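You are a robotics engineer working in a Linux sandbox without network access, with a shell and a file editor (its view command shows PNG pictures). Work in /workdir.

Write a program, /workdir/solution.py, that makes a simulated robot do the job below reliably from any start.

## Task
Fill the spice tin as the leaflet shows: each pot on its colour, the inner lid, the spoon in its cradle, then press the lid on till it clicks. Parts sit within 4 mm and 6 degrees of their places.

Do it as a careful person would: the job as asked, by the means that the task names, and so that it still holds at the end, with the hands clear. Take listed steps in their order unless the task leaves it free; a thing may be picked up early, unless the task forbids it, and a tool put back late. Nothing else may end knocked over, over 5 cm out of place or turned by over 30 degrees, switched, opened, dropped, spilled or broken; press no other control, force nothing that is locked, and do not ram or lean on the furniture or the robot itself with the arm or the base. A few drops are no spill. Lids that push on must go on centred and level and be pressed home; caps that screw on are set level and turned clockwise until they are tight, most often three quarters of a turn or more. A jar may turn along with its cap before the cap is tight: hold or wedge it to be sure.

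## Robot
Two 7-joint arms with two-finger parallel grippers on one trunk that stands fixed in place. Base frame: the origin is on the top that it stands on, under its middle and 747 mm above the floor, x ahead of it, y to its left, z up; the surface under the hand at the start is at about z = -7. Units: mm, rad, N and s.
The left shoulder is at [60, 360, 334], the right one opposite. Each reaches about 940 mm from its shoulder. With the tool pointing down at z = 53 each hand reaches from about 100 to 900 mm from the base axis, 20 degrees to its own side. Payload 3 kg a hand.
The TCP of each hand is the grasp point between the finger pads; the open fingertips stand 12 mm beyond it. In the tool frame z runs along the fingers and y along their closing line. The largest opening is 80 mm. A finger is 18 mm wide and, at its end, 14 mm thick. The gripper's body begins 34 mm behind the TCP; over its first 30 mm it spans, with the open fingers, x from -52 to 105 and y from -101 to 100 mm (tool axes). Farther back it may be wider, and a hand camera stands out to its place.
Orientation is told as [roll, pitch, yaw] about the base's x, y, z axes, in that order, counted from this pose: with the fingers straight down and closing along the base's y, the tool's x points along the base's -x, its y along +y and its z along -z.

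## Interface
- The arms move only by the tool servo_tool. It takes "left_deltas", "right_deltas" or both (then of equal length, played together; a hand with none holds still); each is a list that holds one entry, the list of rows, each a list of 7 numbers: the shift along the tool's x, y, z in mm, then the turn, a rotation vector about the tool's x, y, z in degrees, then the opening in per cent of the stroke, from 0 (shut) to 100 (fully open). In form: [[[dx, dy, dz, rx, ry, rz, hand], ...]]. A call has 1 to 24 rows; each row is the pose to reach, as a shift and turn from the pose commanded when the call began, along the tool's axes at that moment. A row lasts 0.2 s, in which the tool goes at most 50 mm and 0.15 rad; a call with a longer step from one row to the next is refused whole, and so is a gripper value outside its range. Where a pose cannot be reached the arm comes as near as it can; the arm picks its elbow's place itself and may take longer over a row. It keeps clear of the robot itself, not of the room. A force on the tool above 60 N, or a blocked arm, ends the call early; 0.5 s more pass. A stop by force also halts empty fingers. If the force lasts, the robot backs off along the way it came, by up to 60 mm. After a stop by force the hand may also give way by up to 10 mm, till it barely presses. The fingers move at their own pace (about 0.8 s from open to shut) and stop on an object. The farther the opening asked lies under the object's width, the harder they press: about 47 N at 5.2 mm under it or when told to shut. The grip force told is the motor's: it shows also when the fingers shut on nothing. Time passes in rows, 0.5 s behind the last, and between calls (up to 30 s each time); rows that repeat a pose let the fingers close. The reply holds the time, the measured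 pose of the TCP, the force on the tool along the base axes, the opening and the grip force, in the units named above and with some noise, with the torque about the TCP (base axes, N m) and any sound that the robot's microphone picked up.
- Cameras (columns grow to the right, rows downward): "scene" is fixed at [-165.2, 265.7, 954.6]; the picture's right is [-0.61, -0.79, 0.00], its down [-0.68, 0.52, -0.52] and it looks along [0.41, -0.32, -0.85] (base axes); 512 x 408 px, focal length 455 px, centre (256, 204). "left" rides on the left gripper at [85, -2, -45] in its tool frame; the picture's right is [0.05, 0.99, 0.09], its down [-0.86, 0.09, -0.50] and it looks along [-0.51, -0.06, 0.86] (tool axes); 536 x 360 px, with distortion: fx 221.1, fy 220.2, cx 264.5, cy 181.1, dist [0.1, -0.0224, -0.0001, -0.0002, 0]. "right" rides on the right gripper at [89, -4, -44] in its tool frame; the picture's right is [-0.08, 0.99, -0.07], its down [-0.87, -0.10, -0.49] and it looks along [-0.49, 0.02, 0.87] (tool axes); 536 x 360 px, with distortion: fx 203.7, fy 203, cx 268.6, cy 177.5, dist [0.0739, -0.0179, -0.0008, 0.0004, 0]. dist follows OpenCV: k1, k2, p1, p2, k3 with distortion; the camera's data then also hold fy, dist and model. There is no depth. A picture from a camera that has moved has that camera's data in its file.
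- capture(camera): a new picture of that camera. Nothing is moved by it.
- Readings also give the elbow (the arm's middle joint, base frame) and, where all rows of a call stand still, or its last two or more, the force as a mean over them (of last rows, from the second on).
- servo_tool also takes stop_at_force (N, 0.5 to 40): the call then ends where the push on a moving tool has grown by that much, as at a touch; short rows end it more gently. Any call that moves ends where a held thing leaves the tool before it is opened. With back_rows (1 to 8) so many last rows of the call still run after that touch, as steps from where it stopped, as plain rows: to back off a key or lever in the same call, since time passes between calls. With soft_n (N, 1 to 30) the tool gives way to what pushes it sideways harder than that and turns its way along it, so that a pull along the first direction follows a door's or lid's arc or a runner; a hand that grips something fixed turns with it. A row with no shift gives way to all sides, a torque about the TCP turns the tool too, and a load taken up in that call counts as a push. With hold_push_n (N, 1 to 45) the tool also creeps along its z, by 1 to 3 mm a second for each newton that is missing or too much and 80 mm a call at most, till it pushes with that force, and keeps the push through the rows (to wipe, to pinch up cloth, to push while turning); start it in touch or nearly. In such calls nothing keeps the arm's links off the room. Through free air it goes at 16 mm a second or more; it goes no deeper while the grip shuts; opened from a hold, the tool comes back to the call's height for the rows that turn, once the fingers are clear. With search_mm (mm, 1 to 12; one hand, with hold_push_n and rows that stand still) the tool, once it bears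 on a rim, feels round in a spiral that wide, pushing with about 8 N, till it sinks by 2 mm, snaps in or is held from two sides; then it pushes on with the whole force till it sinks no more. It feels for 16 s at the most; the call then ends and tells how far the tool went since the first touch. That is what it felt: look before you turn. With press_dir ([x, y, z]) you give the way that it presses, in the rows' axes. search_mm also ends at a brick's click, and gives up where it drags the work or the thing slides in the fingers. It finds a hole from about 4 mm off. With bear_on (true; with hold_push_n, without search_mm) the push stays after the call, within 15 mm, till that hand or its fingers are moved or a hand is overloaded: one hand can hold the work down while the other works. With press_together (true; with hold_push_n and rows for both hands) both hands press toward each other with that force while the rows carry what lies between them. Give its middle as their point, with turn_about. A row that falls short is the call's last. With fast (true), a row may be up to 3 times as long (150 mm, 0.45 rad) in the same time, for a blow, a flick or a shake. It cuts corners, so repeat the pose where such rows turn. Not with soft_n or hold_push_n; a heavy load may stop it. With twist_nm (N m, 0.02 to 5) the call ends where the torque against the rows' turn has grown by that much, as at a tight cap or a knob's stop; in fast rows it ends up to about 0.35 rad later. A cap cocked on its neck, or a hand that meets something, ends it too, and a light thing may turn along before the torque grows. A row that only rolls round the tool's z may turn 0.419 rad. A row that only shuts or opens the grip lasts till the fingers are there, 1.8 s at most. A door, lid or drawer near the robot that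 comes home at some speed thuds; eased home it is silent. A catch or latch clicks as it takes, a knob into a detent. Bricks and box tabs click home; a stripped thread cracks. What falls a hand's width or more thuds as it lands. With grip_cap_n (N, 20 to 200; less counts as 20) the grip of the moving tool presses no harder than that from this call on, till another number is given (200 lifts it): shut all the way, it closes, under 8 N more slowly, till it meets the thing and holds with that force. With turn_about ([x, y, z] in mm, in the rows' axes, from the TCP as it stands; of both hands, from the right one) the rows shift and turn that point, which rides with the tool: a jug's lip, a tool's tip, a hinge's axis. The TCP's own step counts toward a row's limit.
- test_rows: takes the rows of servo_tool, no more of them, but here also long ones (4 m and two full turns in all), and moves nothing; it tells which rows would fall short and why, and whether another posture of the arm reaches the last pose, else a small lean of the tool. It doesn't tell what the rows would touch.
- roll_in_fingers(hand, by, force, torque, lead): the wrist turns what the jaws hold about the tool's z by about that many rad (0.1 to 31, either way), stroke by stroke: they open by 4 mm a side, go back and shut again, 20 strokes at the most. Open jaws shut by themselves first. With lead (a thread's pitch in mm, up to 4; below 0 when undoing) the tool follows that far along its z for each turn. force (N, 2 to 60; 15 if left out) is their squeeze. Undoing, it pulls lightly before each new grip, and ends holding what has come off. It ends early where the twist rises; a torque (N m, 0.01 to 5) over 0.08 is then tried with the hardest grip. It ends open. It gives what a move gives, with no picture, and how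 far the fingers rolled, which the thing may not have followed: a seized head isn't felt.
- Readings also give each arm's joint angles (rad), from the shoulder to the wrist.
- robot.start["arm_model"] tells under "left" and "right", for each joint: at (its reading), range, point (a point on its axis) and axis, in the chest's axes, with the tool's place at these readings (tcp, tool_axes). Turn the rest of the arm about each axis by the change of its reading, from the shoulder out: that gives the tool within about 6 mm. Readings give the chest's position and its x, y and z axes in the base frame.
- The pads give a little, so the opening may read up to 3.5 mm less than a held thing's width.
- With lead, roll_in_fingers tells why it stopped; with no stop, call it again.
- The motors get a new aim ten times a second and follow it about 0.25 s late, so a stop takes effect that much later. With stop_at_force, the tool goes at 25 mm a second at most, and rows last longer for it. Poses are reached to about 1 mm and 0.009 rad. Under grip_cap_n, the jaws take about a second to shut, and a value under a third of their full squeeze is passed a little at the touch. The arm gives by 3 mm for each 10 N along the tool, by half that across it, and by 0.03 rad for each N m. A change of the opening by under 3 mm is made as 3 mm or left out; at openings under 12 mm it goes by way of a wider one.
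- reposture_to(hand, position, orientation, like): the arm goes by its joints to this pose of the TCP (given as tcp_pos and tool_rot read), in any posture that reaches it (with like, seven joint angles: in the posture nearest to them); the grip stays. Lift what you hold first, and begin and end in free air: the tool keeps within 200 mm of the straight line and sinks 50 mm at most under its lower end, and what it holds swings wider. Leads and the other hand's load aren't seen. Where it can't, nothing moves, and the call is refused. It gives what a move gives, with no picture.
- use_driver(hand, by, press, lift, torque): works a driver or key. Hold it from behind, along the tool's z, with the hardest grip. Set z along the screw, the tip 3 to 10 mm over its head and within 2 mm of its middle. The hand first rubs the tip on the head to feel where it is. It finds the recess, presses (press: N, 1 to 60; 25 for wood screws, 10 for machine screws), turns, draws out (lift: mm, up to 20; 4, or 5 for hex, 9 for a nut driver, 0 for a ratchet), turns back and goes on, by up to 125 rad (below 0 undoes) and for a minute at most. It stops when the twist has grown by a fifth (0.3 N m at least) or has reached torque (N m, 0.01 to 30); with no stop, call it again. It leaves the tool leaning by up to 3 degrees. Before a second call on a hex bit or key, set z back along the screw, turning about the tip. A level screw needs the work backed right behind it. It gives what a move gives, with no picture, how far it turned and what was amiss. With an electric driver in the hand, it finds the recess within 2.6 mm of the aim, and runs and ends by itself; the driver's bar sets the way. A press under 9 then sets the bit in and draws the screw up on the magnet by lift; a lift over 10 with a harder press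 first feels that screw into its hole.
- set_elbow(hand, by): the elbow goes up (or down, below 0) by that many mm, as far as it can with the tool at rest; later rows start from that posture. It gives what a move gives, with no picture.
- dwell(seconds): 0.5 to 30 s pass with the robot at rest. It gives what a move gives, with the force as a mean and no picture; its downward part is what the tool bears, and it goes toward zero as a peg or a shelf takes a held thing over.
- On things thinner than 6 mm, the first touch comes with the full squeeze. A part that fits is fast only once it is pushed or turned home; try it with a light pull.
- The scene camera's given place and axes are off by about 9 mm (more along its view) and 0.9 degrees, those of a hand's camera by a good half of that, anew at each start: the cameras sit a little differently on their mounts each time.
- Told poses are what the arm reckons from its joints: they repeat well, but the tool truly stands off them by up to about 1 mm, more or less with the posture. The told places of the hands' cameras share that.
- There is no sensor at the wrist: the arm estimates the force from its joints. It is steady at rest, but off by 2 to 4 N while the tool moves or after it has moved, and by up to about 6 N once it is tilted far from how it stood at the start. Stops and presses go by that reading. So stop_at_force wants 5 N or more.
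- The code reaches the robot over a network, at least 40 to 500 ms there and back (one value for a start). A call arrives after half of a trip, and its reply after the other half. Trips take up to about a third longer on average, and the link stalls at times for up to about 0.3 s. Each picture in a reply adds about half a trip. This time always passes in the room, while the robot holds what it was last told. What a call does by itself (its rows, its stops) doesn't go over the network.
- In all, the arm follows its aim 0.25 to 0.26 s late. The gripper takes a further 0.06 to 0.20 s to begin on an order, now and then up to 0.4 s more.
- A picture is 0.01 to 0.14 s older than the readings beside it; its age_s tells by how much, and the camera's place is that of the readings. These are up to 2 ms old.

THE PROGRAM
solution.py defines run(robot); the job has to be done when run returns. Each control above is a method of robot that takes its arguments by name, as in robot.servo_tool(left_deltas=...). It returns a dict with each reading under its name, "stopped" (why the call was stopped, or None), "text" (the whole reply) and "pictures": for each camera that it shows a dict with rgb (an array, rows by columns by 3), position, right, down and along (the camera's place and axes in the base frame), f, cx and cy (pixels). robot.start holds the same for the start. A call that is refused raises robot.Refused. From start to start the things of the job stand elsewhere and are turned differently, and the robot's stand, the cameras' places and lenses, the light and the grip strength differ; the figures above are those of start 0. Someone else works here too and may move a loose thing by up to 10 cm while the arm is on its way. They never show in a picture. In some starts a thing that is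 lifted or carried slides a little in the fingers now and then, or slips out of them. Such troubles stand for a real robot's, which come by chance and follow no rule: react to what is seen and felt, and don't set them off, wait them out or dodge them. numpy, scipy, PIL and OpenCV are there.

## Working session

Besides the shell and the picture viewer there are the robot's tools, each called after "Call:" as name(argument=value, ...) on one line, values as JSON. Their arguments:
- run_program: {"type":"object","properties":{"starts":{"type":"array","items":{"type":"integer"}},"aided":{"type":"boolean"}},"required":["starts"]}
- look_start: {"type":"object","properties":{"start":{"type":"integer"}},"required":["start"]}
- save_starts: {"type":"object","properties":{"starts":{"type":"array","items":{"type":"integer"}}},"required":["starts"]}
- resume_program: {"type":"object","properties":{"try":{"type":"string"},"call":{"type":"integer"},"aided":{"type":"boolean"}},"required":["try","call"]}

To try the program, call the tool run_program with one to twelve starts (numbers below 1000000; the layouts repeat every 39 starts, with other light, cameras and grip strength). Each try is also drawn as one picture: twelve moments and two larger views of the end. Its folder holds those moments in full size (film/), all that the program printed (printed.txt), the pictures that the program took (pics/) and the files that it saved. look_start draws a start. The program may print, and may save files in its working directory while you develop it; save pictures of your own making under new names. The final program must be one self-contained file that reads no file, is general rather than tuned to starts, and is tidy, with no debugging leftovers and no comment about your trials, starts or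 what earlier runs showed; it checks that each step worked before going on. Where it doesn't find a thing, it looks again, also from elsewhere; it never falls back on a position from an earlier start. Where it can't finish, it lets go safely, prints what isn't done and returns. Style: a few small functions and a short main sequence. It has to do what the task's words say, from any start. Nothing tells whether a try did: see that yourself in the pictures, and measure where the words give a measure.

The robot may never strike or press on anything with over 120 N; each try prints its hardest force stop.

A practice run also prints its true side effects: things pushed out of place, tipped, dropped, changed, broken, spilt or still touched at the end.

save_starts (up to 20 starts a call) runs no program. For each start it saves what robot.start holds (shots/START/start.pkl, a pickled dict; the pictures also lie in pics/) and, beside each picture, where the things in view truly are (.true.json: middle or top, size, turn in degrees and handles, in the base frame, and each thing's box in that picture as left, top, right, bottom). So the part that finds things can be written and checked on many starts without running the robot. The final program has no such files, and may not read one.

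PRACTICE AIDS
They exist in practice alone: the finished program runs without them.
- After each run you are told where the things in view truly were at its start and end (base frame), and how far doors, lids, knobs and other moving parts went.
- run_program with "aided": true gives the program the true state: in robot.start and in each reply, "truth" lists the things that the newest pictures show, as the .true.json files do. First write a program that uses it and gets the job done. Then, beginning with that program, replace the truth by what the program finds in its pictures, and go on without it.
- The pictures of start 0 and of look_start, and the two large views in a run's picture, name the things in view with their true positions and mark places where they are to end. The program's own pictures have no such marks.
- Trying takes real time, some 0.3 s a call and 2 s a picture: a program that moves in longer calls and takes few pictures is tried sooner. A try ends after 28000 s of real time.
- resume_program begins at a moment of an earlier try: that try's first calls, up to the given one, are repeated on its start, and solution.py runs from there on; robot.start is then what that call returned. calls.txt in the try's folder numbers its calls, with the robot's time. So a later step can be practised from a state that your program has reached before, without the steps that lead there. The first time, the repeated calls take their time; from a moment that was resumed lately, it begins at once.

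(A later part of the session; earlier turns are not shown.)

Call:
run_program(starts=[1100,1101,1102,1103,1104,1105,1106,1107,1108,1109,1110,1111], aided=false)

```text
start 1100: the program ran to its end; ended at 553 s after 421 calls; force stops 0; side effects: none; picture: runs/046_start1100/film.png
truly, at the start (base frame, mm): yellow spice pot middle [347.0, 386.0, 26.0], turned 133.0 degrees; green spice pot middle [231.0, 304.0, 38.0], turned 108.0 degrees; black spice pot middle [465.0, 164.0, 38.0], turned 169.0 degrees; blue spice pot middle [385.0, 221.0, 38.0], turned 85.0 degrees; orange spice pot middle [493.0, 44.0, 38.0], turned -21.0 degrees; purple spice pot middle [311.0, 165.0, 38.0], turned 44.0 degrees; flat inner lid middle [467.0, -196.0, 20.0], turned 61.0 degrees; brass spice spoon middle [298.0, -210.0, 19.0], turned 81.0 degrees; spice tin lid middle [335.0, -388.0, 33.0], turned -128.0 degrees; leaflet middle [660.0, -63.0, 132.0], turned -86.0 degrees; steel spice tin middle [338.0, -8.0, 49.0], turned -85.0 degrees; white prep board middle [373.0, -84.0, 8.0], turned -85.0 degrees
truly, at the end (base frame, mm): black spice pot middle [279.0, 20.0, 42.0], turned -171.0 degrees; orange spice pot middle [344.0, -73.0, 42.0], turned 39.0 degrees; purple spice pot middle [338.0, -8.0, 42.0], turned 40.0 degrees; flat inner lid middle [338.0, -9.0, 82.0], turned -85.0 degrees; brass spice spoon middle [288.0, -12.0, 83.0], turned -86.0 degrees; spice tin lid middle [338.0, -8.0, 99.0], turned -116.0 degrees; steel spice tin middle [338.0, -8.0, 49.0], turned -85.0 degrees; white prep board middle [373.0, -84.0, 8.0], turned -85.0 degrees; leaflet middle [660.0, -63.0, 132.0], turned -86.0 degrees; white spoon middle [480.0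, 917.0, 9.0], turned -72.0 degrees; wooden tasting tray middle [490.0, 928.0, 9.0], turned -87.0 degrees; blue ramekin middle [581.0, 954.0, 25.0], turned -85.0 degrees
Mishap with the blue pot: the way to the blue pot has changed.
Done: the tin is filled and its lid has clicked home.

start 1101: the program ran to its end; ended at 536 s after 390 calls; force stops 0; side effects: none; picture: runs/046_start1101/film.png
truly, at the start (base frame, mm): yellow spice pot middle [403.0, 262.0, 34.0], turned 6.0 degrees; red spice pot middle [357.0, 180.0, 34.0], turned 102.0 degrees; green spice pot middle [432.0, 374.0, 23.0], turned -82.0 degrees; black spice pot middle [276.0, 270.0, 34.0], turned -16.0 degrees; blue spice pot middle [503.0, 200.0, 34.0], turned -159.0 degrees; orange spice pot middle [253.0, 176.0, 34.0], turned 160.0 degrees; purple spice pot middle [299.0, 364.0, 23.0], turned -39.0 degrees; flat inner lid middle [424.0, -246.0, 18.0], turned -132.0 degrees; brass spice spoon middle [250.0, -229.0, 19.0], turned -90.0 degrees; spice tin lid middle [292.0, -430.0, 30.0], turned 148.0 degrees; leaflet middle [639.0, -114.0, 130.0], turned -89.0 degrees; steel spice tin middle [331.0, -28.0, 44.0], turned -90.0 degrees; white prep board middle [360.0, -104.0, 6.0], turned -90.0 degrees
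truly, at the end (base frame, mm): spice tin lid middle [330.0, -27.0, 91.0], turned 146.0 degrees; steel spice tin middle [330.0, -27.0, 44.0], turned -90.0 degrees; green t-shirt middle [425.0, -770.0, 0.0], its own corners (two of the hem, then the upper outer ends) [[275.0, -975.0, -1.0], [576.0, -974.0, 0.0], [655.0, -668.0, 0.0], [195.0, -669.0, 0.0]], the middle of its top edge [425.0, -589.0, -1.0], 100% lying open; white prep board middle [360.0, -104.0, 6.0], turned -90.0 degrees; leaflet middle [639.0, -114.0, 130.0], turned -89.0 degrees
Mishap with the red pot: the way to the red pot has changed.
Done: the tin is filled and its lid has clicked home.

start 1102: the program ran to its end; ended at 498 s after 393 calls; force stops 0; side effects: none; picture: runs/046_start1102/film.png
truly, at the start (base frame, mm): yellow spice pot middle [291.0, 227.0, 32.0], turned -88.0 degrees; red spice pot middle [358.0, 259.0, 32.0], turned 57.0 degrees; green spice pot middle [439.0, 204.0, 32.0], turned 20.0 degrees; black spice pot middle [312.0, 403.0, 21.0], turned -113.0 degrees; blue spice pot middle [226.0, 145.0, 32.0], turned -96.0 degrees; orange spice pot middle [500.0, 77.0, 32.0], turned -169.0 degrees; purple spice pot middle [230.0, 258.0, 32.0], turned 139.0 degrees; flat inner lid middle [418.0, -204.0, 16.0], turned -10.0 degrees; brass spice spoon middle [260.0, -200.0, 17.0], turned 95.0 degrees; spice tin lid middle [276.0, -429.0, 28.0], turned 66.0 degrees; leaflet middle [648.0, -61.0, 128.0], turned -89.0 degrees; white prep board middle [361.0, -69.0, 4.0], turned -89.0 degrees; steel spice tin middle [331.0, 9.0, 43.0], turned -89.0 degrees
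truly, at the end (base frame, mm): spice tin lid middle [331.0, 10.0, 91.0], turned 69.0 degrees; steel spice tin middle [331.0, 10.0, 43.0], turned -89.0 degrees; white prep board middle [361.0, -69.0, 4.0], turned -89.0 degrees; green t-shirt middle [440.0, -732.0, -2.0], its own corners (two of the hem, then the upper outer ends) [[294.0, -940.0, -3.0], [595.0, -934.0, -2.0], [668.0, -626.0, -2.0], [208.0, -636.0, -2.0]], the middle of its top edge [437.0, -552.0, -3.0], 100% lying open; leaflet middle [648.0, -61.0, 128.0], turned -89.0 degrees
Mishap with the purple pot: the way to the purple pot has changed.
Done: the tin is filled and its lid has clicked home.

start 1103: the program ran to its end; ended at 627 s after 395 calls; force stops 0; side effects: none; picture: runs/046_start1103/film.png
truly, at the start (base frame, mm): yellow spice pot middle [486.0, 67.0, 36.0], turned 33.0 degrees; red spice pot middle [501.0, -73.0, 36.0], turned 39.0 degrees; green spice pot middle [334.0, 300.0, 24.0], turned 64.0 degrees; black spice pot middle [279.0, 161.0, 36.0], turned 60.0 degrees; blue spice pot middle [331.0, 203.0, 36.0], turned 148.0 degrees; orange spice pot middle [277.0, 59.0, 36.0], turned -116.0 degrees; purple spice pot middle [445.0, 271.0, 24.0], turned -89.0 degrees; flat inner lid middle [415.0, -306.0, 19.0], turned 6.0 degrees; brass spice spoon middle [224.0, -286.0, 20.0], turned -93.0 degrees; spice tin lid middle [229.0, -564.0, 29.0], turned 159.0 degrees; leaflet middle [628.0, -167.0, 131.0], turned -93.0 degrees; steel spice tin middle [316.0, -91.0, 46.0], turned -93.0 degrees; white prep board middle [342.0, -168.0, 7.0], turned -93.0 degrees
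truly, at the end (base frame, mm): flat inner lid middle [316.0, -92.0, 78.0], turned -94.0 degrees; brass spice spoon middle [269.0, -88.0, 79.0], turned -94.0 degrees; spice tin lid middle [316.0, -91.0, 95.0], turned -134.0 degrees; steel spice tin middle [316.0, -91.0, 46.0], turned -93.0 degrees; white prep board middle [342.0, -168.0, 7.0], turned -93.0 degrees; leaflet middle [628.0, -167.0, 131.0], turned -93.0 degrees
Done: the tin is filled and its lid has clicked home.

start 1104: the program ran to its end; ended at 604 s after 392 calls; force stops 0; side effects: none; picture: runs/046_start1104/film.png
truly, at the start (base frame, mm): yellow spice pot middle [454.0, 319.0, 28.0], turned -175.0 degrees; red spice pot middle [350.0, 130.0, 33.0], turned 126.0 degrees; green spice pot middle [274.0, 146.0, 33.0], turned -3.0 degrees; black spice pot middle [296.0, 338.0, 21.0], turned -99.0 degrees; blue spice pot middle [378.0, 355.0, 21.0], turned -108.0 degrees; orange spice pot middle [229.0, 214.0, 33.0], turned 74.0 degrees; purple spice pot middle [453.0, 170.0, 33.0], turned 135.0 degrees; flat inner lid middle [441.0, -230.0, 15.0], turned 97.0 degrees; brass spice spoon middle [256.0, -236.0, 16.0], turned -89.0 degrees; spice tin lid middle [311.0, -421.0, 28.0], turned 30.0 degrees; leaflet middle [650.0, -101.0, 126.0], turned -88.0 degrees; white prep board middle [361.0, -112.0, 3.0], turned -89.0 degrees; steel spice tin middle [331.0, -38.0, 44.0], turned -89.0 degrees
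truly, at the end (base frame, mm): spice tin lid middle [331.0, -37.0, 95.0], turned 32.0 degrees; green t-shirt middle [441.0, -776.0, -4.0], its own corners (two of the hem, then the upper outer ends) [[295.0, -984.0, -5.0], [596.0, -977.0, -4.0], [669.0, -670.0, -3.0], [208.0, -680.0, -3.0]], the middle of its top edge [437.0, -596.0, -5.0], 100% lying open; white prep board middle [361.0, -112.0, 3.0], turned -89.0 degrees; leaflet middle [650.0, -101.0, 126.0], turned -88.0 degrees
Mishap with the red pot: the way to the red pot has changed.
Done: the tin is filled and its lid has clicked home.

start 1105: the program ran to its end; ended at 517 s after 389 calls; force stops 0; side effects: none; picture: runs/046_start1105/film.png
truly, at the start (base frame, mm): yellow spice pot middle [376.0, 242.0, 36.0], turned 151.0 degrees; red spice pot middle [230.0, 138.0, 36.0], turned 71.0 degrees; green spice pot middle [463.0, -39.0, 36.0], turned -90.0 degrees; black spice pot middle [492.0, 49.0, 36.0], turned -144.0 degrees; blue spice pot middle [498.0, 155.0, 36.0], turned -81.0 degrees; orange spice pot middle [171.0, 239.0, 31.0], turned -83.0 degrees; purple spice pot middle [461.0, 255.0, 36.0], turned -179.0 degrees; flat inner lid middle [397.0, -290.0, 18.0], turned -109.0 degrees; brass spice spoon middle [237.0, -285.0, 20.0], turned -91.0 degrees; spice tin lid middle [287.0, -569.0, 32.0], turned 113.0 degrees; leaflet middle [637.0, -163.0, 130.0], turned -91.0 degrees; white prep board middle [352.0, -158.0, 6.0], turned -91.0 degrees; steel spice tin middle [324.0, -78.0, 47.0], turned -91.0 degrees
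truly, at the end (base frame, mm): yellow spice pot middle [380.0, -112.0, 40.0], turned 160.0 degrees; red spice pot middle [382.0, -46.0, 40.0], turned 1.0 degrees; green spice pot middle [325.0, -11.0, 40.0], turned -52.0 degrees; black spice pot middle [266.0, -43.0, 40.0], turned -12.0 degrees; purple spice pot middle [323.0, -79.0, 40.0], turned 178.0 degrees; flat inner lid middle [322.0, -78.0, 81.0], turned -92.0 degrees; brass spice spoon middle [272.0, -77.0, 82.0], turned -91.0 degrees; spice tin lid middle [323.0, -78.0, 98.0], turned 155.0 degrees; steel spice tin middle [323.0, -78.0, 47.0], turned -91.0 degrees; white prep board middle [352.0, -158.0, 6.0], turned -91.0 degrees; white spoon middle [563.0, 769.0, 8.0], turned -78.0 degrees; wooden tasting tray middle [574.0, 779.0, 8.0], turned -93.0 degrees; leaflet middle [637.0, -163.0, 130.0], turned -91.0 degrees; blue ramekin middle [668.0, 853.0, 24.0], turned -91.0 degrees
Mishap with the yellow pot: the way to the yellow pot has changed.
Done: the tin is filled and its lid has clicked home.

start 1106: the program ran to its end; ended at 680 s after 434 calls; force stops 0; side effects: none; picture: runs/046_start1106/film.png
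truly, at the start (base frame, mm): yellow spice pot middle [486.0, -8.0, 38.0], turned -170.0 degrees; green spice pot middle [267.0, 302.0, 38.0], turned -72.0 degrees; black spice pot middle [383.0, 358.0, 26.0], turned 119.0 degrees; blue spice pot middle [414.0, 190.0, 38.0], turned -154.0 degrees; purple spice pot middle [419.0, 272.0, 38.0], turned 92.0 degrees; flat inner lid middle [437.0, -258.0, 20.0], turned 10.0 degrees; brass spice spoon middle [261.0, -250.0, 22.0], turned -83.0 degrees; spice tin lid middle [326.0, -469.0, 33.0], turned -32.0 degrees; leaflet middle [644.0, -80.0, 132.0], turned -84.0 degrees
truly, at the end (base frame, mm): flat inner lid middle [319.0, -39.0, 80.0], turned -83.0 degrees; brass spice spoon middle [271.0, -46.0, 81.0], turned -82.0 degrees; spice tin lid middle [319.0, -38.0, 97.0], turned -21.0 degrees; steel spice tin middle [319.0, -38.0, 48.0], turned -83.0 degrees; white prep board middle [357.0, -112.0, 9.0], turned -83.0 degrees; white spoon middle [422.0, 848.0, 9.0], turned -69.0 degrees; wooden tasting tray middle [431.0, 858.0, 9.0], turned -84.0 degrees; blue ramekin middle [506.0, 904.0, 24.0], turned -84.0 degrees; leaflet middle [644.0, -80.0, 132.0], turned -84.0 degrees
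Mishap with the purple pot: the way to the purple pot has changed.
Mishap with the red pot: the right arm can't move the red pot.
Done: the tin is filled and its lid has clicked home.

start 1107: the program ran to its end; ended at 545 s after 355 calls; force stops 0; side effects: none; picture: runs/046_start1107/film.png
truly, at the start (base frame, mm): yellow spice pot middle [313.0, 679.0, 30.0], turned -58.0 degrees; red spice pot middle [454.0, 524.0, 36.0], turned -167.0 degrees; green spice pot middle [443.0, 378.0, 36.0], turned 171.0 degrees; black spice pot middle [400.0, 716.0, 25.0], turned 39.0 degrees; blue spice pot middle [269.0, 466.0, 36.0], turned 22.0 degrees; orange spice pot middle [229.0, 600.0, 36.0], turned -87.0 degrees; purple spice pot middle [335.0, 490.0, 36.0], turned -173.0 degrees; flat inner lid middle [430.0, 138.0, 19.0], turned -171.0 degrees; brass spice spoon middle [227.0, 121.0, 20.0], turned -88.0 degrees; spice tin lid middle [211.0, -103.0, 29.0], turned -44.0 degrees; leaflet middle [620.0, 240.0, 131.0], turned -87.0 degrees; white prep board middle [335.0, 246.0, 7.0], turned -88.0 degrees; steel spice tin middle [302.0, 319.0, 47.0], turned -88.0 degrees
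truly, at the end (base frame, mm): spice tin lid middle [302.0, 319.0, 97.0], turned -26.0 degrees; steel spice tin middle [302.0, 319.0, 47.0], turned -88.0 degrees; white prep board middle [335.0, 246.0, 7.0], turned -88.0 degrees; green t-shirt middle [426.0, -416.0, 0.0], its own corners (two of the hem, then the upper outer ends) [[284.0, -627.0, 0.0], [585.0, -615.0, 1.0], [652.0, -305.0, 1.0], [192.0, -324.0, 1.0]], the middle of its top edge [419.0, -236.0, 0.0], 100% lying open; leaflet middle [620.0, 240.0, 131.0], turned -87.0 degrees
Done: the tin is filled and its lid has clicked home.

start 1108: the program ran to its end; ended at 544 s after 373 calls; force stops 0; side effects: none; picture: runs/046_start1108/film.png
truly, at the start (base frame, mm): yellow spice pot middle [271.0, 260.0, 31.0], turned 3.0 degrees; red spice pot middle [481.0, -54.0, 31.0], turned 108.0 degrees; green spice pot middle [176.0, 247.0, 31.0], turned 89.0 degrees; black spice pot middle [422.0, 337.0, 19.0], turned -161.0 degrees; blue spice pot middle [473.0, 240.0, 31.0], turned 21.0 degrees; orange spice pot middle [324.0, 190.0, 31.0], turned 141.0 degrees; purple spice pot middle [381.0, 106.0, 31.0], turned -60.0 degrees; flat inner lid middle [458.0, -246.0, 14.0], turned 63.0 degrees; brass spice spoon middle [255.0, -282.0, 16.0], turned 99.0 degrees; spice tin lid middle [295.0, -543.0, 25.0], turned -44.0 degrees; leaflet middle [643.0, -176.0, 127.0], turned -85.0 degrees; steel spice tin middle [324.0, -58.0, 40.0], turned -86.0 degrees; white prep board middle [358.0, -136.0, 3.0], turned -86.0 degrees
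truly, at the end (base frame, mm): flat inner lid middle [323.0, -59.0, 71.0], turned -87.0 degrees; brass spice spoon middle [278.0, -61.0, 71.0], turned -87.0 degrees; spice tin lid middle [323.0, -59.0, 86.0], turned 6.0 degrees; steel spice tin middle [323.0, -59.0, 40.0], turned -86.0 degrees; white prep board middle [358.0, -136.0, 3.0], turned -86.0 degrees; wooden tasting tray middle [489.0, 850.0, 5.0], turned -89.0 degrees; leaflet middle [643.0, -176.0, 127.0], turned -85.0 degrees
Done: the tin is filled and its lid has clicked home.

start 1109: the program ran to its end; ended at 614 s after 454 calls; force stops 0; side effects: none; picture: runs/046_start1109/film.png
truly, at the start (base frame, mm): yellow spice pot middle [462.0, 321.0, 21.0], turned -79.0 degrees; red spice pot middle [251.0, 79.0, 33.0], turned -76.0 degrees; green spice pot middle [453.0, 46.0, 33.0], turned 87.0 degrees; black spice pot middle [345.0, 150.0, 33.0], turned -139.0 degrees; blue spice pot middle [456.0, 132.0, 33.0], turned 136.0 degrees; orange spice pot middle [392.0, 198.0, 33.0], turned 178.0 degrees; flat inner lid middle [412.0, -262.0, 17.0], turned 81.0 degrees; brass spice spoon middle [235.0, -268.0, 19.0], turned -92.0 degrees; spice tin lid middle [283.0, -502.0, 29.0], turned 86.0 degrees; leaflet middle [627.0, -181.0, 129.0], turned -92.0 degrees; white prep board middle [349.0, -145.0, 6.0], turned -92.0 degrees; steel spice tin middle [323.0, -66.0, 43.0], turned -92.0 degrees
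truly, at the end (base frame, mm): red spice pot middle [376.0, -39.0, 37.0], turned -106.0 degrees; green spice pot middle [325.0, -8.0, 37.0], turned 94.0 degrees; black spice pot middle [272.0, -35.0, 37.0], turned -136.0 degrees; blue spice pot middle [271.0, -94.0, 37.0], turned 133.0 degrees; orange spice pot middle [320.0, -126.0, 37.0], turned 177.0 degrees; flat inner lid middle [324.0, -66.0, 73.0], turned -93.0 degrees; brass spice spoon middle [279.0, -65.0, 74.0], turned -93.0 degrees; spice tin lid middle [323.0, -67.0, 89.0], turned 141.0 degrees; steel spice tin middle [323.0, -67.0, 43.0], turned -92.0 degrees; white prep board middle [349.0, -145.0, 6.0], turned -92.0 degrees; wooden tasting tray middle [591.0, 793.0, 7.0], turned -88.0 degrees; leaflet middle [627.0, -181.0, 129.0], turned -92.0 degrees
Mishap with the yellow pot: the right arm stopped: stopped in row 3 (right hand): the held thing left the tool; the commanded pose is now the measured one.
Mishap with the yellow pot: the way to the yellow pot has changed.
Mishap with the spoon: the right arm stopped: stopped in row 2 (right hand): the held thing left the tool; the commanded pose is now the measured one.
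Done: the tin is filled and its lid has clicked home.

start 1110: the program ran to its end; ended at 615 s after 423 calls; force stops 0; side effects: none; picture: runs/046_start1110/film.png
truly, at the start (base frame, mm): yellow spice pot middle [497.0, -72.0, 34.0], turned 9.0 degrees; red spice pot middle [510.0, 213.0, 34.0], turned 68.0 degrees; green spice pot middle [238.0, 220.0, 34.0], turned 115.0 degrees; black spice pot middle [402.0, 310.0, 22.0], turned 122.0 degrees; blue spice pot middle [320.0, 64.0, 34.0], turned 127.0 degrees; orange spice pot middle [191.0, 80.0, 28.0], turned 44.0 degrees; purple spice pot middle [470.0, 133.0, 34.0], turned -8.0 degrees; flat inner lid middle [423.0, -283.0, 17.0], turned 84.0 degrees; brass spice spoon middle [243.0, -263.0, 19.0], turned -94.0 degrees; spice tin lid middle [262.0, -559.0, 27.0], turned 38.0 degrees; leaflet middle [644.0, -172.0, 128.0], turned -94.0 degrees; white prep board middle [360.0, -151.0, 5.0], turned -94.0 degrees; steel spice tin middle [337.0, -74.0, 44.0], turned -94.0 degrees
truly, at the end (base frame, mm): red spice pot middle [394.0, -46.0, 38.0], turned 67.0 degrees; green spice pot middle [342.0, -11.0, 38.0], turned 112.0 degrees; black spice pot middle [285.0, -39.0, 38.0], turned 134.0 degrees; orange spice pot middle [333.0, -136.0, 38.0], turned 60.0 degrees; purple spice pot middle [337.0, -74.0, 38.0], turned -5.0 degrees; spice tin lid middle [337.0, -74.0, 92.0], turned 111.0 degrees; steel spice tin middle [337.0, -74.0, 44.0], turned -94.0 degrees; white prep board middle [360.0, -150.0, 5.0], turned -94.0 degrees; wooden tasting tray middle [625.0, 775.0, 6.0], turned -99.0 degrees; white spoon middle [613.0, 766.0, 6.0], turned -84.0 degrees; leaflet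 middle [644.0, -172.0, 128.0], turned -94.0 degrees
Done: the tin is filled and its lid has clicked home.

start 1111: the program ran to its end; ended at 617 s after 395 calls; force stops 0; side effects: none; picture: runs/046_start1111/film.png
truly, at the start (base frame, mm): yellow spice pot middle [338.0, 269.0, 26.0], turned -74.0 degrees; red spice pot middle [173.0, 135.0, 26.0], turned 31.0 degrees; green spice pot middle [441.0, 183.0, 26.0], turned -104.0 degrees; black spice pot middle [445.0, 288.0, 26.0], turned 13.0 degrees; blue spice pot middle [340.0, 355.0, 15.0], turned -85.0 degrees; orange spice pot middle [476.0, 1.0, 26.0], turned 158.0 degrees; purple spice pot middle [265.0, 215.0, 26.0], turned -76.0 degrees; flat inner lid middle [407.0, -234.0, 10.0], turned 165.0 degrees; brass spice spoon middle [255.0, -251.0, 12.0], turned -57.0 degrees; spice tin lid middle [256.0, -485.0, 20.0], turned -177.0 degrees; leaflet middle [640.0, -90.0, 123.0], turned -85.0 degrees
truly, at the end (base frame, mm): flat inner lid middle [321.0, -39.0, 66.0], turned -86.0 degrees; brass spice spoon middle [276.0, -42.0, 67.0], turned -86.0 degrees; spice tin lid middle [320.0, -39.0, 82.0], turned -111.0 degrees; steel spice tin middle [320.0, -39.0, 36.0], turned -85.0 degrees; white prep board middle [356.0, -115.0, -1.0], turned -85.0 degrees; wooden tasting tray middle [482.0, 875.0, 1.0], turned -85.0 degrees; leaflet middle [640.0, -90.0, 123.0], turned -85.0 degrees
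Mishap with the yellow pot: the way to the yellow pot has changed.
Done: the tin is filled and its lid has clicked home.
```

```bash
cd /workdir; python3 tmp/sheet.py 046 | wc -l
```

```text
12
```

View /workdir/tmp/sheet_046.png

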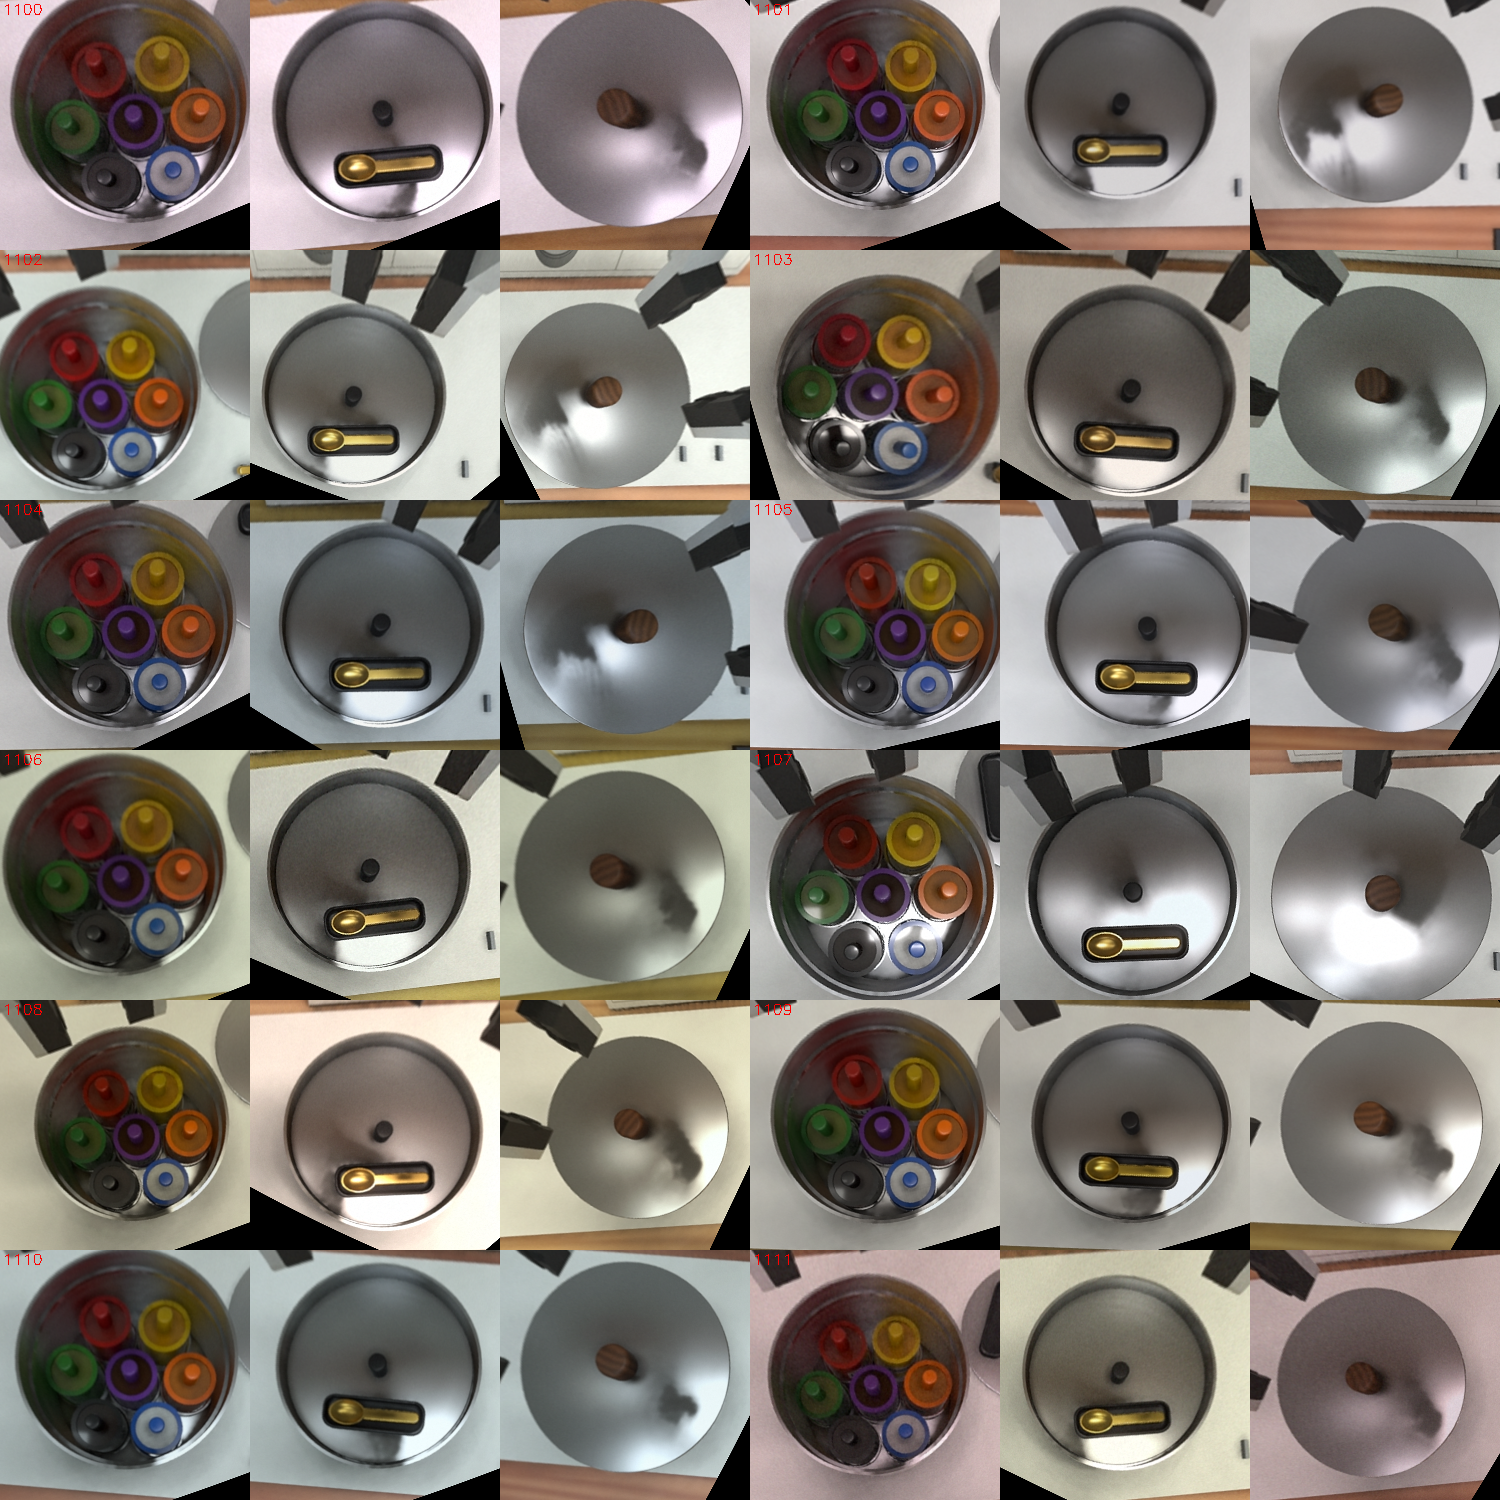

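Call:
run_program(starts=[1112,1113,1114,1115,1116,1117,1118,1119,1120,1121,1122,1123], aided=false)

```text
start 1112: the program ran to its end; ended at 493 s after 375 calls; force stops 0; side effects: none; picture: runs/047_start1112/film.png
truly, at the start (base frame, mm): yellow spice pot middle [437.0, 286.0, 34.0], turned 31.0 degrees; red spice pot middle [153.0, 96.0, 29.0], turned 32.0 degrees; green spice pot middle [293.0, 197.0, 34.0], turned 43.0 degrees; black spice pot middle [297.0, 333.0, 23.0], turned 116.0 degrees; blue spice pot middle [449.0, 49.0, 34.0], turned -112.0 degrees; orange spice pot middle [311.0, 127.0, 34.0], turned 4.0 degrees; purple spice pot middle [214.0, 235.0, 34.0], turned -42.0 degrees; flat inner lid middle [421.0, -252.0, 17.0], turned 133.0 degrees; brass spice spoon middle [266.0, -254.0, 18.0], turned -83.0 degrees; spice tin lid middle [332.0, -542.0, 27.0], turned 168.0 degrees; leaflet middle [640.0, -86.0, 129.0], turned -83.0 degrees; white prep board middle [357.0, -120.0, 5.0], turned -83.0 degrees
truly, at the end (base frame, mm): flat inner lid middle [322.0, -48.0, 77.0], turned -84.0 degrees; brass spice spoon middle [274.0, -52.0, 77.0], turned -84.0 degrees; spice tin lid middle [321.0, -48.0, 93.0], turned 173.0 degrees; steel spice tin middle [321.0, -48.0, 45.0], turned -83.0 degrees; white prep board middle [357.0, -120.0, 5.0], turned -83.0 degrees; leaflet middle [640.0, -86.0, 129.0], turned -83.0 degrees; wooden tasting tray middle [452.0, 873.0, 7.0], turned -83.0 degrees
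Done: the tin is filled and its lid has clicked home.

start 1113: the program ran to its end; ended at 737 s after 458 calls; force stops 0; side effects: none; picture: runs/047_start1113/film.png
truly, at the start (base frame, mm): yellow spice pot middle [448.0, 299.0, 23.0], turned 166.0 degrees; red spice pot middle [170.0, 116.0, 35.0], turned -34.0 degrees; green spice pot middle [205.0, 228.0, 35.0], turned -98.0 degrees; black spice pot middle [366.0, 296.0, 23.0], turned 155.0 degrees; blue spice pot middle [452.0, 108.0, 35.0], turned 157.0 degrees; orange spice pot middle [412.0, 193.0, 35.0], turned -85.0 degrees; purple spice pot middle [330.0, 69.0, 35.0], turned -138.0 degrees; flat inner lid middle [402.0, -291.0, 17.0], turned -157.0 degrees; leaflet middle [613.0, -109.0, 129.0], turned -88.0 degrees; steel spice tin middle [299.0, -92.0, 46.0], turned -90.0 degrees; white prep board middle [327.0, -168.0, 5.0], turned -90.0 degrees
truly, at the end (base frame, mm): flat inner lid middle [298.0, -92.0, 78.0], turned -91.0 degrees; brass spice spoon middle [248.0, -90.0, 79.0], turned -90.0 degrees; spice tin lid middle [298.0, -92.0, 96.0], turned -60.0 degrees; steel spice tin middle [298.0, -92.0, 46.0], turned -90.0 degrees; white prep board middle [327.0, -168.0, 5.0], turned -90.0 degrees; wooden tasting tray middle [547.0, 805.0, 6.0], turned -90.0 degrees; leaflet middle [613.0, -109.0, 129.0], turned -88.0 degrees; blue ramekin middle [634.0, 845.0, 22.0], turned -90.0 degrees
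Mishap with the yellow pot: the way to the yellow pot has changed.
Mishap with the orange pot: the left arm stopped: stopped in row 5 (left hand): the held thing left the tool; the commanded pose is now the measured one.
Mishap with the spoon: the left arm stopped: stopped in row 9 (left hand): the held thing left the tool; the commanded pose is now the measured one.
Done: the tin is filled and its lid has clicked home.

start 1114: the program ran to its end; ended at 811 s after 469 calls; force stops 0; side effects: none; picture: runs/047_start1114/film.png
truly, at the start (base frame, mm): yellow spice pot middle [356.0, 173.0, 36.0], turned -90.0 degrees; red spice pot middle [440.0, 203.0, 36.0], turned -175.0 degrees; green spice pot middle [424.0, 382.0, 25.0], turned -48.0 degrees; black spice pot middle [219.0, 320.0, 36.0], turned -36.0 degrees; blue spice pot middle [247.0, 144.0, 36.0], turned -46.0 degrees; orange spice pot middle [349.0, 294.0, 36.0], turned 37.0 degrees; purple spice pot middle [318.0, 395.0, 25.0], turned 105.0 degrees; flat inner lid middle [370.0, -224.0, 20.0], turned -179.0 degrees; brass spice spoon middle [219.0, -199.0, 21.0], turned -91.0 degrees; leaflet middle [614.0, -85.0, 132.0], turned -91.0 degrees; steel spice tin middle [302.0, -6.0, 46.0], turned -91.0 degrees; white prep board middle [330.0, -81.0, 9.0], turned -91.0 degrees
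truly, at the end (base frame, mm): flat inner lid middle [304.0, -7.0, 76.0], turned -91.0 degrees; brass spice spoon middle [258.0, -6.0, 77.0], turned -91.0 degrees; spice tin lid middle [302.0, -6.0, 92.0], turned 81.0 degrees; steel spice tin middle [302.0, -6.0, 46.0], turned -91.0 degrees; white prep board middle [330.0, -81.0, 9.0], turned -91.0 degrees; leaflet middle [614.0, -85.0, 132.0], turned -91.0 degrees; wooden tasting tray middle [563.0, 907.0, 9.0], turned -104.0 degrees
Mishap with the purple pot: the way to the purple pot has changed.
Mishap with the green pot: the left arm stopped: stopped in row 4 (left hand): the held thing left the tool; the commanded pose is now the measured one.
Done: the tin is filled and its lid has clicked home.

start 1115: the program ran to its end; ended at 688 s after 483 calls; force stops 0; side effects: none; picture: runs/047_start1115/film.png
truly, at the start (base frame, mm): yellow spice pot middle [374.0, 296.0, 32.0], turned 52.0 degrees; red spice pot middle [101.0, 230.0, 32.0], turned -29.0 degrees; green spice pot middle [219.0, 127.0, 32.0], turned -147.0 degrees; black spice pot middle [259.0, 309.0, 26.0], turned 71.0 degrees; blue spice pot middle [335.0, 149.0, 32.0], turned -57.0 degrees; orange spice pot middle [200.0, 251.0, 32.0], turned 70.0 degrees; purple spice pot middle [408.0, 30.0, 32.0], turned 129.0 degrees; flat inner lid middle [378.0, -258.0, 15.0], turned -121.0 degrees; brass spice spoon middle [200.0, -255.0, 17.0], turned -84.0 degrees; spice tin lid middle [271.0, -553.0, 26.0], turned 163.0 degrees; leaflet middle [573.0, -116.0, 128.0], turned -86.0 degrees; white prep board middle [294.0, -123.0, 4.0], turned -84.0 degrees; steel spice tin middle [259.0, -52.0, 41.0], turned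 -84.0 degrees
truly, at the end (base frame, mm): flat inner lid middle [260.0, -52.0, 72.0], turned -85.0 degrees; brass spice spoon middle [213.0, -55.0, 72.0], turned -84.0 degrees; spice tin lid middle [258.0, -52.0, 87.0], turned -135.0 degrees; steel spice tin middle [258.0, -52.0, 41.0], turned -84.0 degrees; white prep board middle [294.0, -123.0, 4.0], turned -84.0 degrees; leaflet middle [573.0, -116.0, 128.0], turned -86.0 degrees; white spoon middle [398.0, 857.0, 5.0], turned -69.0 degrees; wooden tasting tray middle [407.0, 868.0, 5.0], turned -84.0 degrees
Mishap with the red pot: the right arm stopped: stopped in row 2 (right hand): the arm was blocked (arm near the robot's body); the commanded pose is now the measured one.
Mishap with the black pot: the right arm stopped: stopped in row 5 (right hand): the held thing left the tool; the commanded pose is now the measured one.
Mishap with the black pot: the right arm stopped: stopped in row 4 (right hand): the held thing left the tool; the commanded pose is now the measured one.
Done: the tin is filled and its lid has clicked home.

start 1116: the program ran to its end; ended at 554 s after 394 calls; force stops 0; side effects: none; picture: runs/047_start1116/film.png
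truly, at the start (base frame, mm): yellow spice pot middle [428.0, 699.0, 18.0], turned -122.0 degrees; red spice pot middle [482.0, 584.0, 29.0], turned 19.0 degrees; green spice pot middle [177.0, 597.0, 29.0], turned 6.0 degrees; black spice pot middle [483.0, 451.0, 29.0], turned 63.0 degrees; blue spice pot middle [384.0, 572.0, 29.0], turned -177.0 degrees; orange spice pot middle [188.0, 483.0, 29.0], turned 170.0 degrees; purple spice pot middle [479.0, 326.0, 29.0], turned 120.0 degrees; flat inner lid middle [431.0, 118.0, 13.0], turned 69.0 degrees; brass spice spoon middle [249.0, 99.0, 15.0], turned -88.0 degrees; spice tin lid middle [300.0, -173.0, 25.0], turned -178.0 degrees; leaflet middle [640.0, 241.0, 126.0], turned -88.0 degrees; white prep board middle [355.0, 229.0, 2.0], turned -88.0 degrees; steel spice tin middle [323.0, 306.0, 39.0], turned -88.0 degrees
truly, at the end (base frame, mm): spice tin lid middle [327.0, 306.0, 85.0], turned -154.0 degrees; steel spice tin middle [327.0, 306.0, 39.0], turned -91.0 degrees; white prep board middle [355.0, 230.0, 2.0], turned -88.0 degrees; green t-shirt middle [447.0, -433.0, -5.0], its own corners (two of the hem, then the upper outer ends) [[305.0, -643.0, -5.0], [606.0, -631.0, -4.0], [673.0, -322.0, -4.0], [213.0, -341.0, -4.0]], the middle of its top edge [440.0, -253.0, -5.0], 100% lying open; leaflet middle [640.0, 241.0, 126.0], turned -88.0 degrees
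Mishap with the orange pot: the left arm stopped: stopped in row 2 (left hand): the held thing left the tool; the commanded pose is now the measured one.
Done: the tin is filled and its lid has clicked home.

start 1117: the program ran to its end; ended at 634 s after 394 calls; force stops 0; side effects: none; picture: runs/047_start1117/film.png
truly, at the start (base frame, mm): yellow spice pot middle [432.0, 124.0, 31.0], turned 33.0 degrees; red spice pot middle [415.0, 214.0, 31.0], turned -30.0 degrees; green spice pot middle [262.0, 215.0, 31.0], turned 172.0 degrees; black spice pot middle [508.0, 168.0, 31.0], turned -164.0 degrees; blue spice pot middle [477.0, 316.0, 20.0], turned -86.0 degrees; orange spice pot middle [204.0, 119.0, 31.0], turned 28.0 degrees; purple spice pot middle [362.0, 321.0, 20.0], turned -46.0 degrees; flat inner lid middle [431.0, -265.0, 15.0], turned -7.0 degrees; brass spice spoon middle [244.0, -265.0, 17.0], turned -92.0 degrees; leaflet middle [646.0, -133.0, 127.0], turned -90.0 degrees; steel spice tin middle [333.0, -68.0, 41.0], turned -92.0 degrees; white prep board middle [360.0, -145.0, 4.0], turned -92.0 degrees
truly, at the end (base frame, mm): flat inner lid middle [334.0, -67.0, 71.0], turned -93.0 degrees; brass spice spoon middle [287.0, -65.0, 72.0], turned -93.0 degrees; spice tin lid middle [333.0, -68.0, 87.0], turned 54.0 degrees; steel spice tin middle [333.0, -68.0, 41.0], turned -92.0 degrees; white prep board middle [360.0, -145.0, 4.0], turned -92.0 degrees; wooden tasting tray middle [610.0, 790.0, 4.0], turned -95.0 degrees; white spoon middle [600.0, 781.0, 4.0], turned -80.0 degrees; leaflet middle [646.0, -133.0, 127.0], turned -90.0 degrees; blue ramekin middle [696.0, 823.0, 20.0], turned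 -95.0 degrees
Mishap with the red pot: the way to the red pot has changed.
Done: the tin is filled and its lid has clicked home.

start 1118: the program ran to its end; ended at 553 s after 374 calls; force stops 0; side effects: none; picture: runs/047_start1118/film.png
truly, at the start (base frame, mm): yellow spice pot middle [248.0, 263.0, 35.0], turned 151.0 degrees; red spice pot middle [138.0, 127.0, 31.0], turned 9.0 degrees; green spice pot middle [404.0, 247.0, 35.0], turned -119.0 degrees; black spice pot middle [188.0, 226.0, 35.0], turned -166.0 degrees; blue spice pot middle [370.0, 331.0, 23.0], turned -174.0 degrees; orange spice pot middle [435.0, 3.0, 35.0], turned 3.0 degrees; purple spice pot middle [270.0, 95.0, 35.0], turned 62.0 degrees; flat inner lid middle [442.0, -259.0, 17.0], turned 89.0 degrees; brass spice spoon middle [250.0, -275.0, 19.0], turned -84.0 degrees; spice tin lid middle [282.0, -541.0, 27.0], turned 4.0 degrees; leaflet middle [628.0, -110.0, 129.0], turned -84.0 degrees; steel spice tin middle [309.0, -69.0, 45.0], turned -84.0 degrees; white prep board middle [345.0, -141.0, 6.0], turned -84.0 degrees
truly, at the end (base frame, mm): flat inner lid middle [310.0, -69.0, 78.0], turned -85.0 degrees; brass spice spoon middle [262.0, -73.0, 79.0], turned -86.0 degrees; spice tin lid middle [309.0, -69.0, 95.0], turned 36.0 degrees; steel spice tin middle [309.0, -69.0, 45.0], turned -84.0 degrees; white prep board middle [345.0, -141.0, 6.0], turned -84.0 degrees; white spoon middle [442.0, 818.0, 6.0], turned -55.0 degrees; wooden tasting tray middle [448.0, 830.0, 6.0], turned -70.0 degrees; leaflet middle [628.0, -110.0, 129.0], turned -84.0 degrees; blue ramekin middle [530.0, 899.0, 22.0], turned -84.0 degrees
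Done: the tin is filled and its lid has clicked home.

start 1119: the program ran to its end; ended at 668 s after 444 calls; force stops 0; side effects: none; picture: runs/047_start1119/film.png
truly, at the start (base frame, mm): yellow spice pot middle [236.0, 731.0, 34.0], turned -42.0 degrees; red spice pot middle [411.0, 572.0, 34.0], turned 106.0 degrees; green spice pot middle [449.0, 658.0, 34.0], turned 114.0 degrees; black spice pot middle [319.0, 817.0, 23.0], turned 178.0 degrees; blue spice pot middle [228.0, 611.0, 34.0], turned 103.0 degrees; orange spice pot middle [439.0, 755.0, 34.0], turned 120.0 degrees; purple spice pot middle [352.0, 687.0, 34.0], turned 80.0 degrees; flat inner lid middle [418.0, 227.0, 16.0], turned 73.0 degrees; brass spice spoon middle [222.0, 221.0, 17.0], turned -91.0 degrees; spice tin lid middle [238.0, -32.0, 28.0], turned 26.0 degrees; leaflet middle [620.0, 346.0, 128.0], turned -91.0 degrees
truly, at the end (base frame, mm): spice tin lid middle [306.0, 429.0, 97.0], turned 87.0 degrees; steel spice tin middle [306.0, 429.0, 45.0], turned -91.0 degrees; white prep board middle [335.0, 349.0, 4.0], turned -91.0 degrees; green t-shirt middle [394.0, -317.0, -2.0], its own corners (two of the hem, then the upper outer ends) [[241.0, -520.0, -3.0], [542.0, -523.0, -2.0], [625.0, -218.0, -2.0], [164.0, -213.0, -2.0]], the middle of its top edge [395.0, -136.0, -3.0], 100% lying open; leaflet middle [620.0, 346.0, 128.0], turned -91.0 degrees
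Mishap with the red pot: the way to the red pot has changed.
Done: the tin is filled and its lid has clicked home.

start 1120: the program ran to its end; ended at 691 s after 429 calls; force stops 0; side effects: none; picture: runs/047_start1120/film.png
truly, at the start (base frame, mm): yellow spice pot middle [523.0, 328.0, 22.0], turned 44.0 degrees; red spice pot middle [263.0, 128.0, 27.0], turned -136.0 degrees; green spice pot middle [459.0, 206.0, 27.0], turned 53.0 degrees; black spice pot middle [390.0, 343.0, 16.0], turned -81.0 degrees; blue spice pot middle [389.0, 166.0, 27.0], turned 86.0 degrees; orange spice pot middle [176.0, 246.0, 21.0], turned -9.0 degrees; purple spice pot middle [482.0, 11.0, 27.0], turned -73.0 degrees; flat inner lid middle [455.0, -235.0, 11.0], turned 79.0 degrees; brass spice spoon middle [253.0, -247.0, 13.0], turned 90.0 degrees; spice tin lid middle [311.0, -417.0, 23.0], turned 33.0 degrees; leaflet middle [657.0, -76.0, 123.0], turned -91.0 degrees; white prep board middle [366.0, -120.0, -1.0], turned -90.0 degrees; steel spice tin middle [337.0, -42.0, 37.0], turned -90.0 degrees
truly, at the end (base frame, mm): spice tin lid middle [338.0, -39.0, 85.0], turned 41.0 degrees; steel spice tin middle [338.0, -39.0, 37.0], turned -90.0 degrees; white prep board middle [366.0, -120.0, -1.0], turned -90.0 degrees; green t-shirt middle [428.0, -786.0, -8.0], its own corners (two of the hem, then the upper outer ends) [[276.0, -990.0, -8.0], [577.0, -991.0, -7.0], [659.0, -686.0, -7.0], [198.0, -684.0, -7.0]], the middle of its top edge [429.0, -606.0, -8.0], 100% lying open; leaflet middle [657.0, -76.0, 123.0], turned -91.0 degrees
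Mishap with the orange pot: the right arm stopped: stopped in row 4 (right hand): the held thing left the tool; the commanded pose is now the measured one.
Mishap with the orange pot: the way to the orange pot has changed.
Done: the tin is filled and its lid has clicked home.

start 1121: the program ran to its end; ended at 628 s after 392 calls; force stops 0; side effects: none; picture: runs/047_start1121/film.png
truly, at the start (base frame, mm): yellow spice pot middle [454.0, 589.0, 25.0], turned -71.0 degrees; red spice pot middle [476.0, 341.0, 36.0], turned -19.0 degrees; green spice pot middle [443.0, 470.0, 36.0], turned 102.0 degrees; black spice pot middle [351.0, 517.0, 36.0], turned 19.0 degrees; blue spice pot middle [445.0, 401.0, 36.0], turned -53.0 degrees; orange spice pot middle [175.0, 497.0, 31.0], turned -64.0 degrees; purple spice pot middle [228.0, 364.0, 36.0], turned -30.0 degrees; flat inner lid middle [430.0, -3.0, 19.0], turned 95.0 degrees; brass spice spoon middle [249.0, -7.0, 20.0], turned -90.0 degrees; spice tin lid middle [278.0, -184.0, 32.0], turned 139.0 degrees; leaflet middle [644.0, 93.0, 131.0], turned -90.0 degrees; white prep board middle [362.0, 115.0, 7.0], turned -90.0 degrees; steel spice tin middle [332.0, 190.0, 47.0], turned -90.0 degrees
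truly, at the end (base frame, mm): spice tin lid middle [332.0, 191.0, 96.0], turned 138.0 degrees; steel spice tin middle [332.0, 191.0, 47.0], turned -90.0 degrees; white prep board middle [362.0, 115.0, 7.0], turned -90.0 degrees; green t-shirt middle [425.0, -551.0, 0.0], its own corners (two of the hem, then the upper outer ends) [[274.0, -755.0, 0.0], [575.0, -756.0, 1.0], [655.0, -450.0, 1.0], [195.0, -449.0, 1.0]], the middle of its top edge [425.0, -370.0, 0.0], 100% lying open; leaflet middle [644.0, 93.0, 131.0], turned -90.0 degrees
Done: the tin is filled and its lid has clicked home.

start 1122: the program ran to its end; ended at 576 s after 373 calls; force stops 0; side effects: none; picture: runs/047_start1122/film.png
truly, at the start (base frame, mm): yellow spice pot middle [354.0, 90.0, 37.0], turned -157.0 degrees; red spice pot middle [460.0, 37.0, 37.0], turned 72.0 degrees; green spice pot middle [468.0, 285.0, 37.0], turned 69.0 degrees; black spice pot middle [285.0, 204.0, 37.0], turned 100.0 degrees; blue spice pot middle [364.0, 234.0, 37.0], turned 167.0 degrees; orange spice pot middle [189.0, 194.0, 37.0], turned 96.0 degrees; purple spice pot middle [345.0, 338.0, 25.0], turned -168.0 degrees; flat inner lid middle [427.0, -286.0, 20.0], turned -119.0 degrees; brass spice spoon middle [254.0, -262.0, 22.0], turned -88.0 degrees; spice tin lid middle [312.0, -479.0, 32.0], turned -127.0 degrees; leaflet middle [637.0, -127.0, 132.0], turned -86.0 degrees; white prep board middle [357.0, -130.0, 9.0], turned -88.0 degrees; steel spice tin middle [327.0, -51.0, 47.0], turned -88.0 degrees
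truly, at the end (base frame, mm): flat inner lid middle [324.0, -51.0, 77.0], turned -88.0 degrees; brass spice spoon middle [278.0, -51.0, 78.0], turned -87.0 degrees; spice tin lid middle [325.0, -51.0, 93.0], turned -102.0 degrees; steel spice tin middle [325.0, -51.0, 47.0], turned -88.0 degrees; white prep board middle [357.0, -130.0, 9.0], turned -88.0 degrees; leaflet middle [637.0, -127.0, 132.0], turned -86.0 degrees; white spoon middle [505.0, 888.0, 10.0], turned -72.0 degrees; wooden tasting tray middle [515.0, 898.0, 10.0], turned -87.0 degrees
Done: the tin is filled and its lid has clicked home.

start 1123: the program ran to its end; ended at 600 s after 406 calls; force stops 0; side effects: none; picture: runs/047_start1123/film.png
truly, at the start (base frame, mm): yellow spice pot middle [442.0, 636.0, 30.0], turned 38.0 degrees; red spice pot middle [254.0, 515.0, 36.0], turned -168.0 degrees; green spice pot middle [397.0, 490.0, 36.0], turned 95.0 degrees; black spice pot middle [330.0, 643.0, 24.0], turned -165.0 degrees; blue spice pot middle [464.0, 263.0, 36.0], turned -37.0 degrees; purple spice pot middle [309.0, 398.0, 36.0], turned -160.0 degrees; flat inner lid middle [392.0, 72.0, 19.0], turned -177.0 degrees; brass spice spoon middle [239.0, 56.0, 21.0], turned -86.0 degrees; spice tin lid middle [170.0, -114.0, 29.0], turned -175.0 degrees; leaflet middle [622.0, 203.0, 131.0], turned -86.0 degrees; white prep board middle [338.0, 186.0, 8.0], turned -86.0 degrees; steel spice tin middle [306.0, 260.0, 46.0], turned -86.0 degrees
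truly, at the end (base frame, mm): spice tin lid middle [306.0, 260.0, 93.0], turned -163.0 degrees; steel spice tin middle [306.0, 260.0, 46.0], turned -86.0 degrees; white prep board middle [338.0, 186.0, 8.0], turned -86.0 degrees; green t-shirt middle [444.0, -474.0, 1.0], its own corners (two of the hem, then the upper outer ends) [[306.0, -688.0, 0.0], [607.0, -669.0, 1.0], [668.0, -359.0, 2.0], [208.0, -387.0, 2.0]], the middle of its top edge [433.0, -294.0, 0.0], 100% lying open; leaflet middle [622.0, 203.0, 131.0], turned -86.0 degrees
Mishap with the blue pot: the way to the blue pot has changed.
Done: the tin is filled and its lid has clicked home.
```

```bash
cd /workdir; python3 tmp/sheet.py 047 | wc -l
```

```text
12
```

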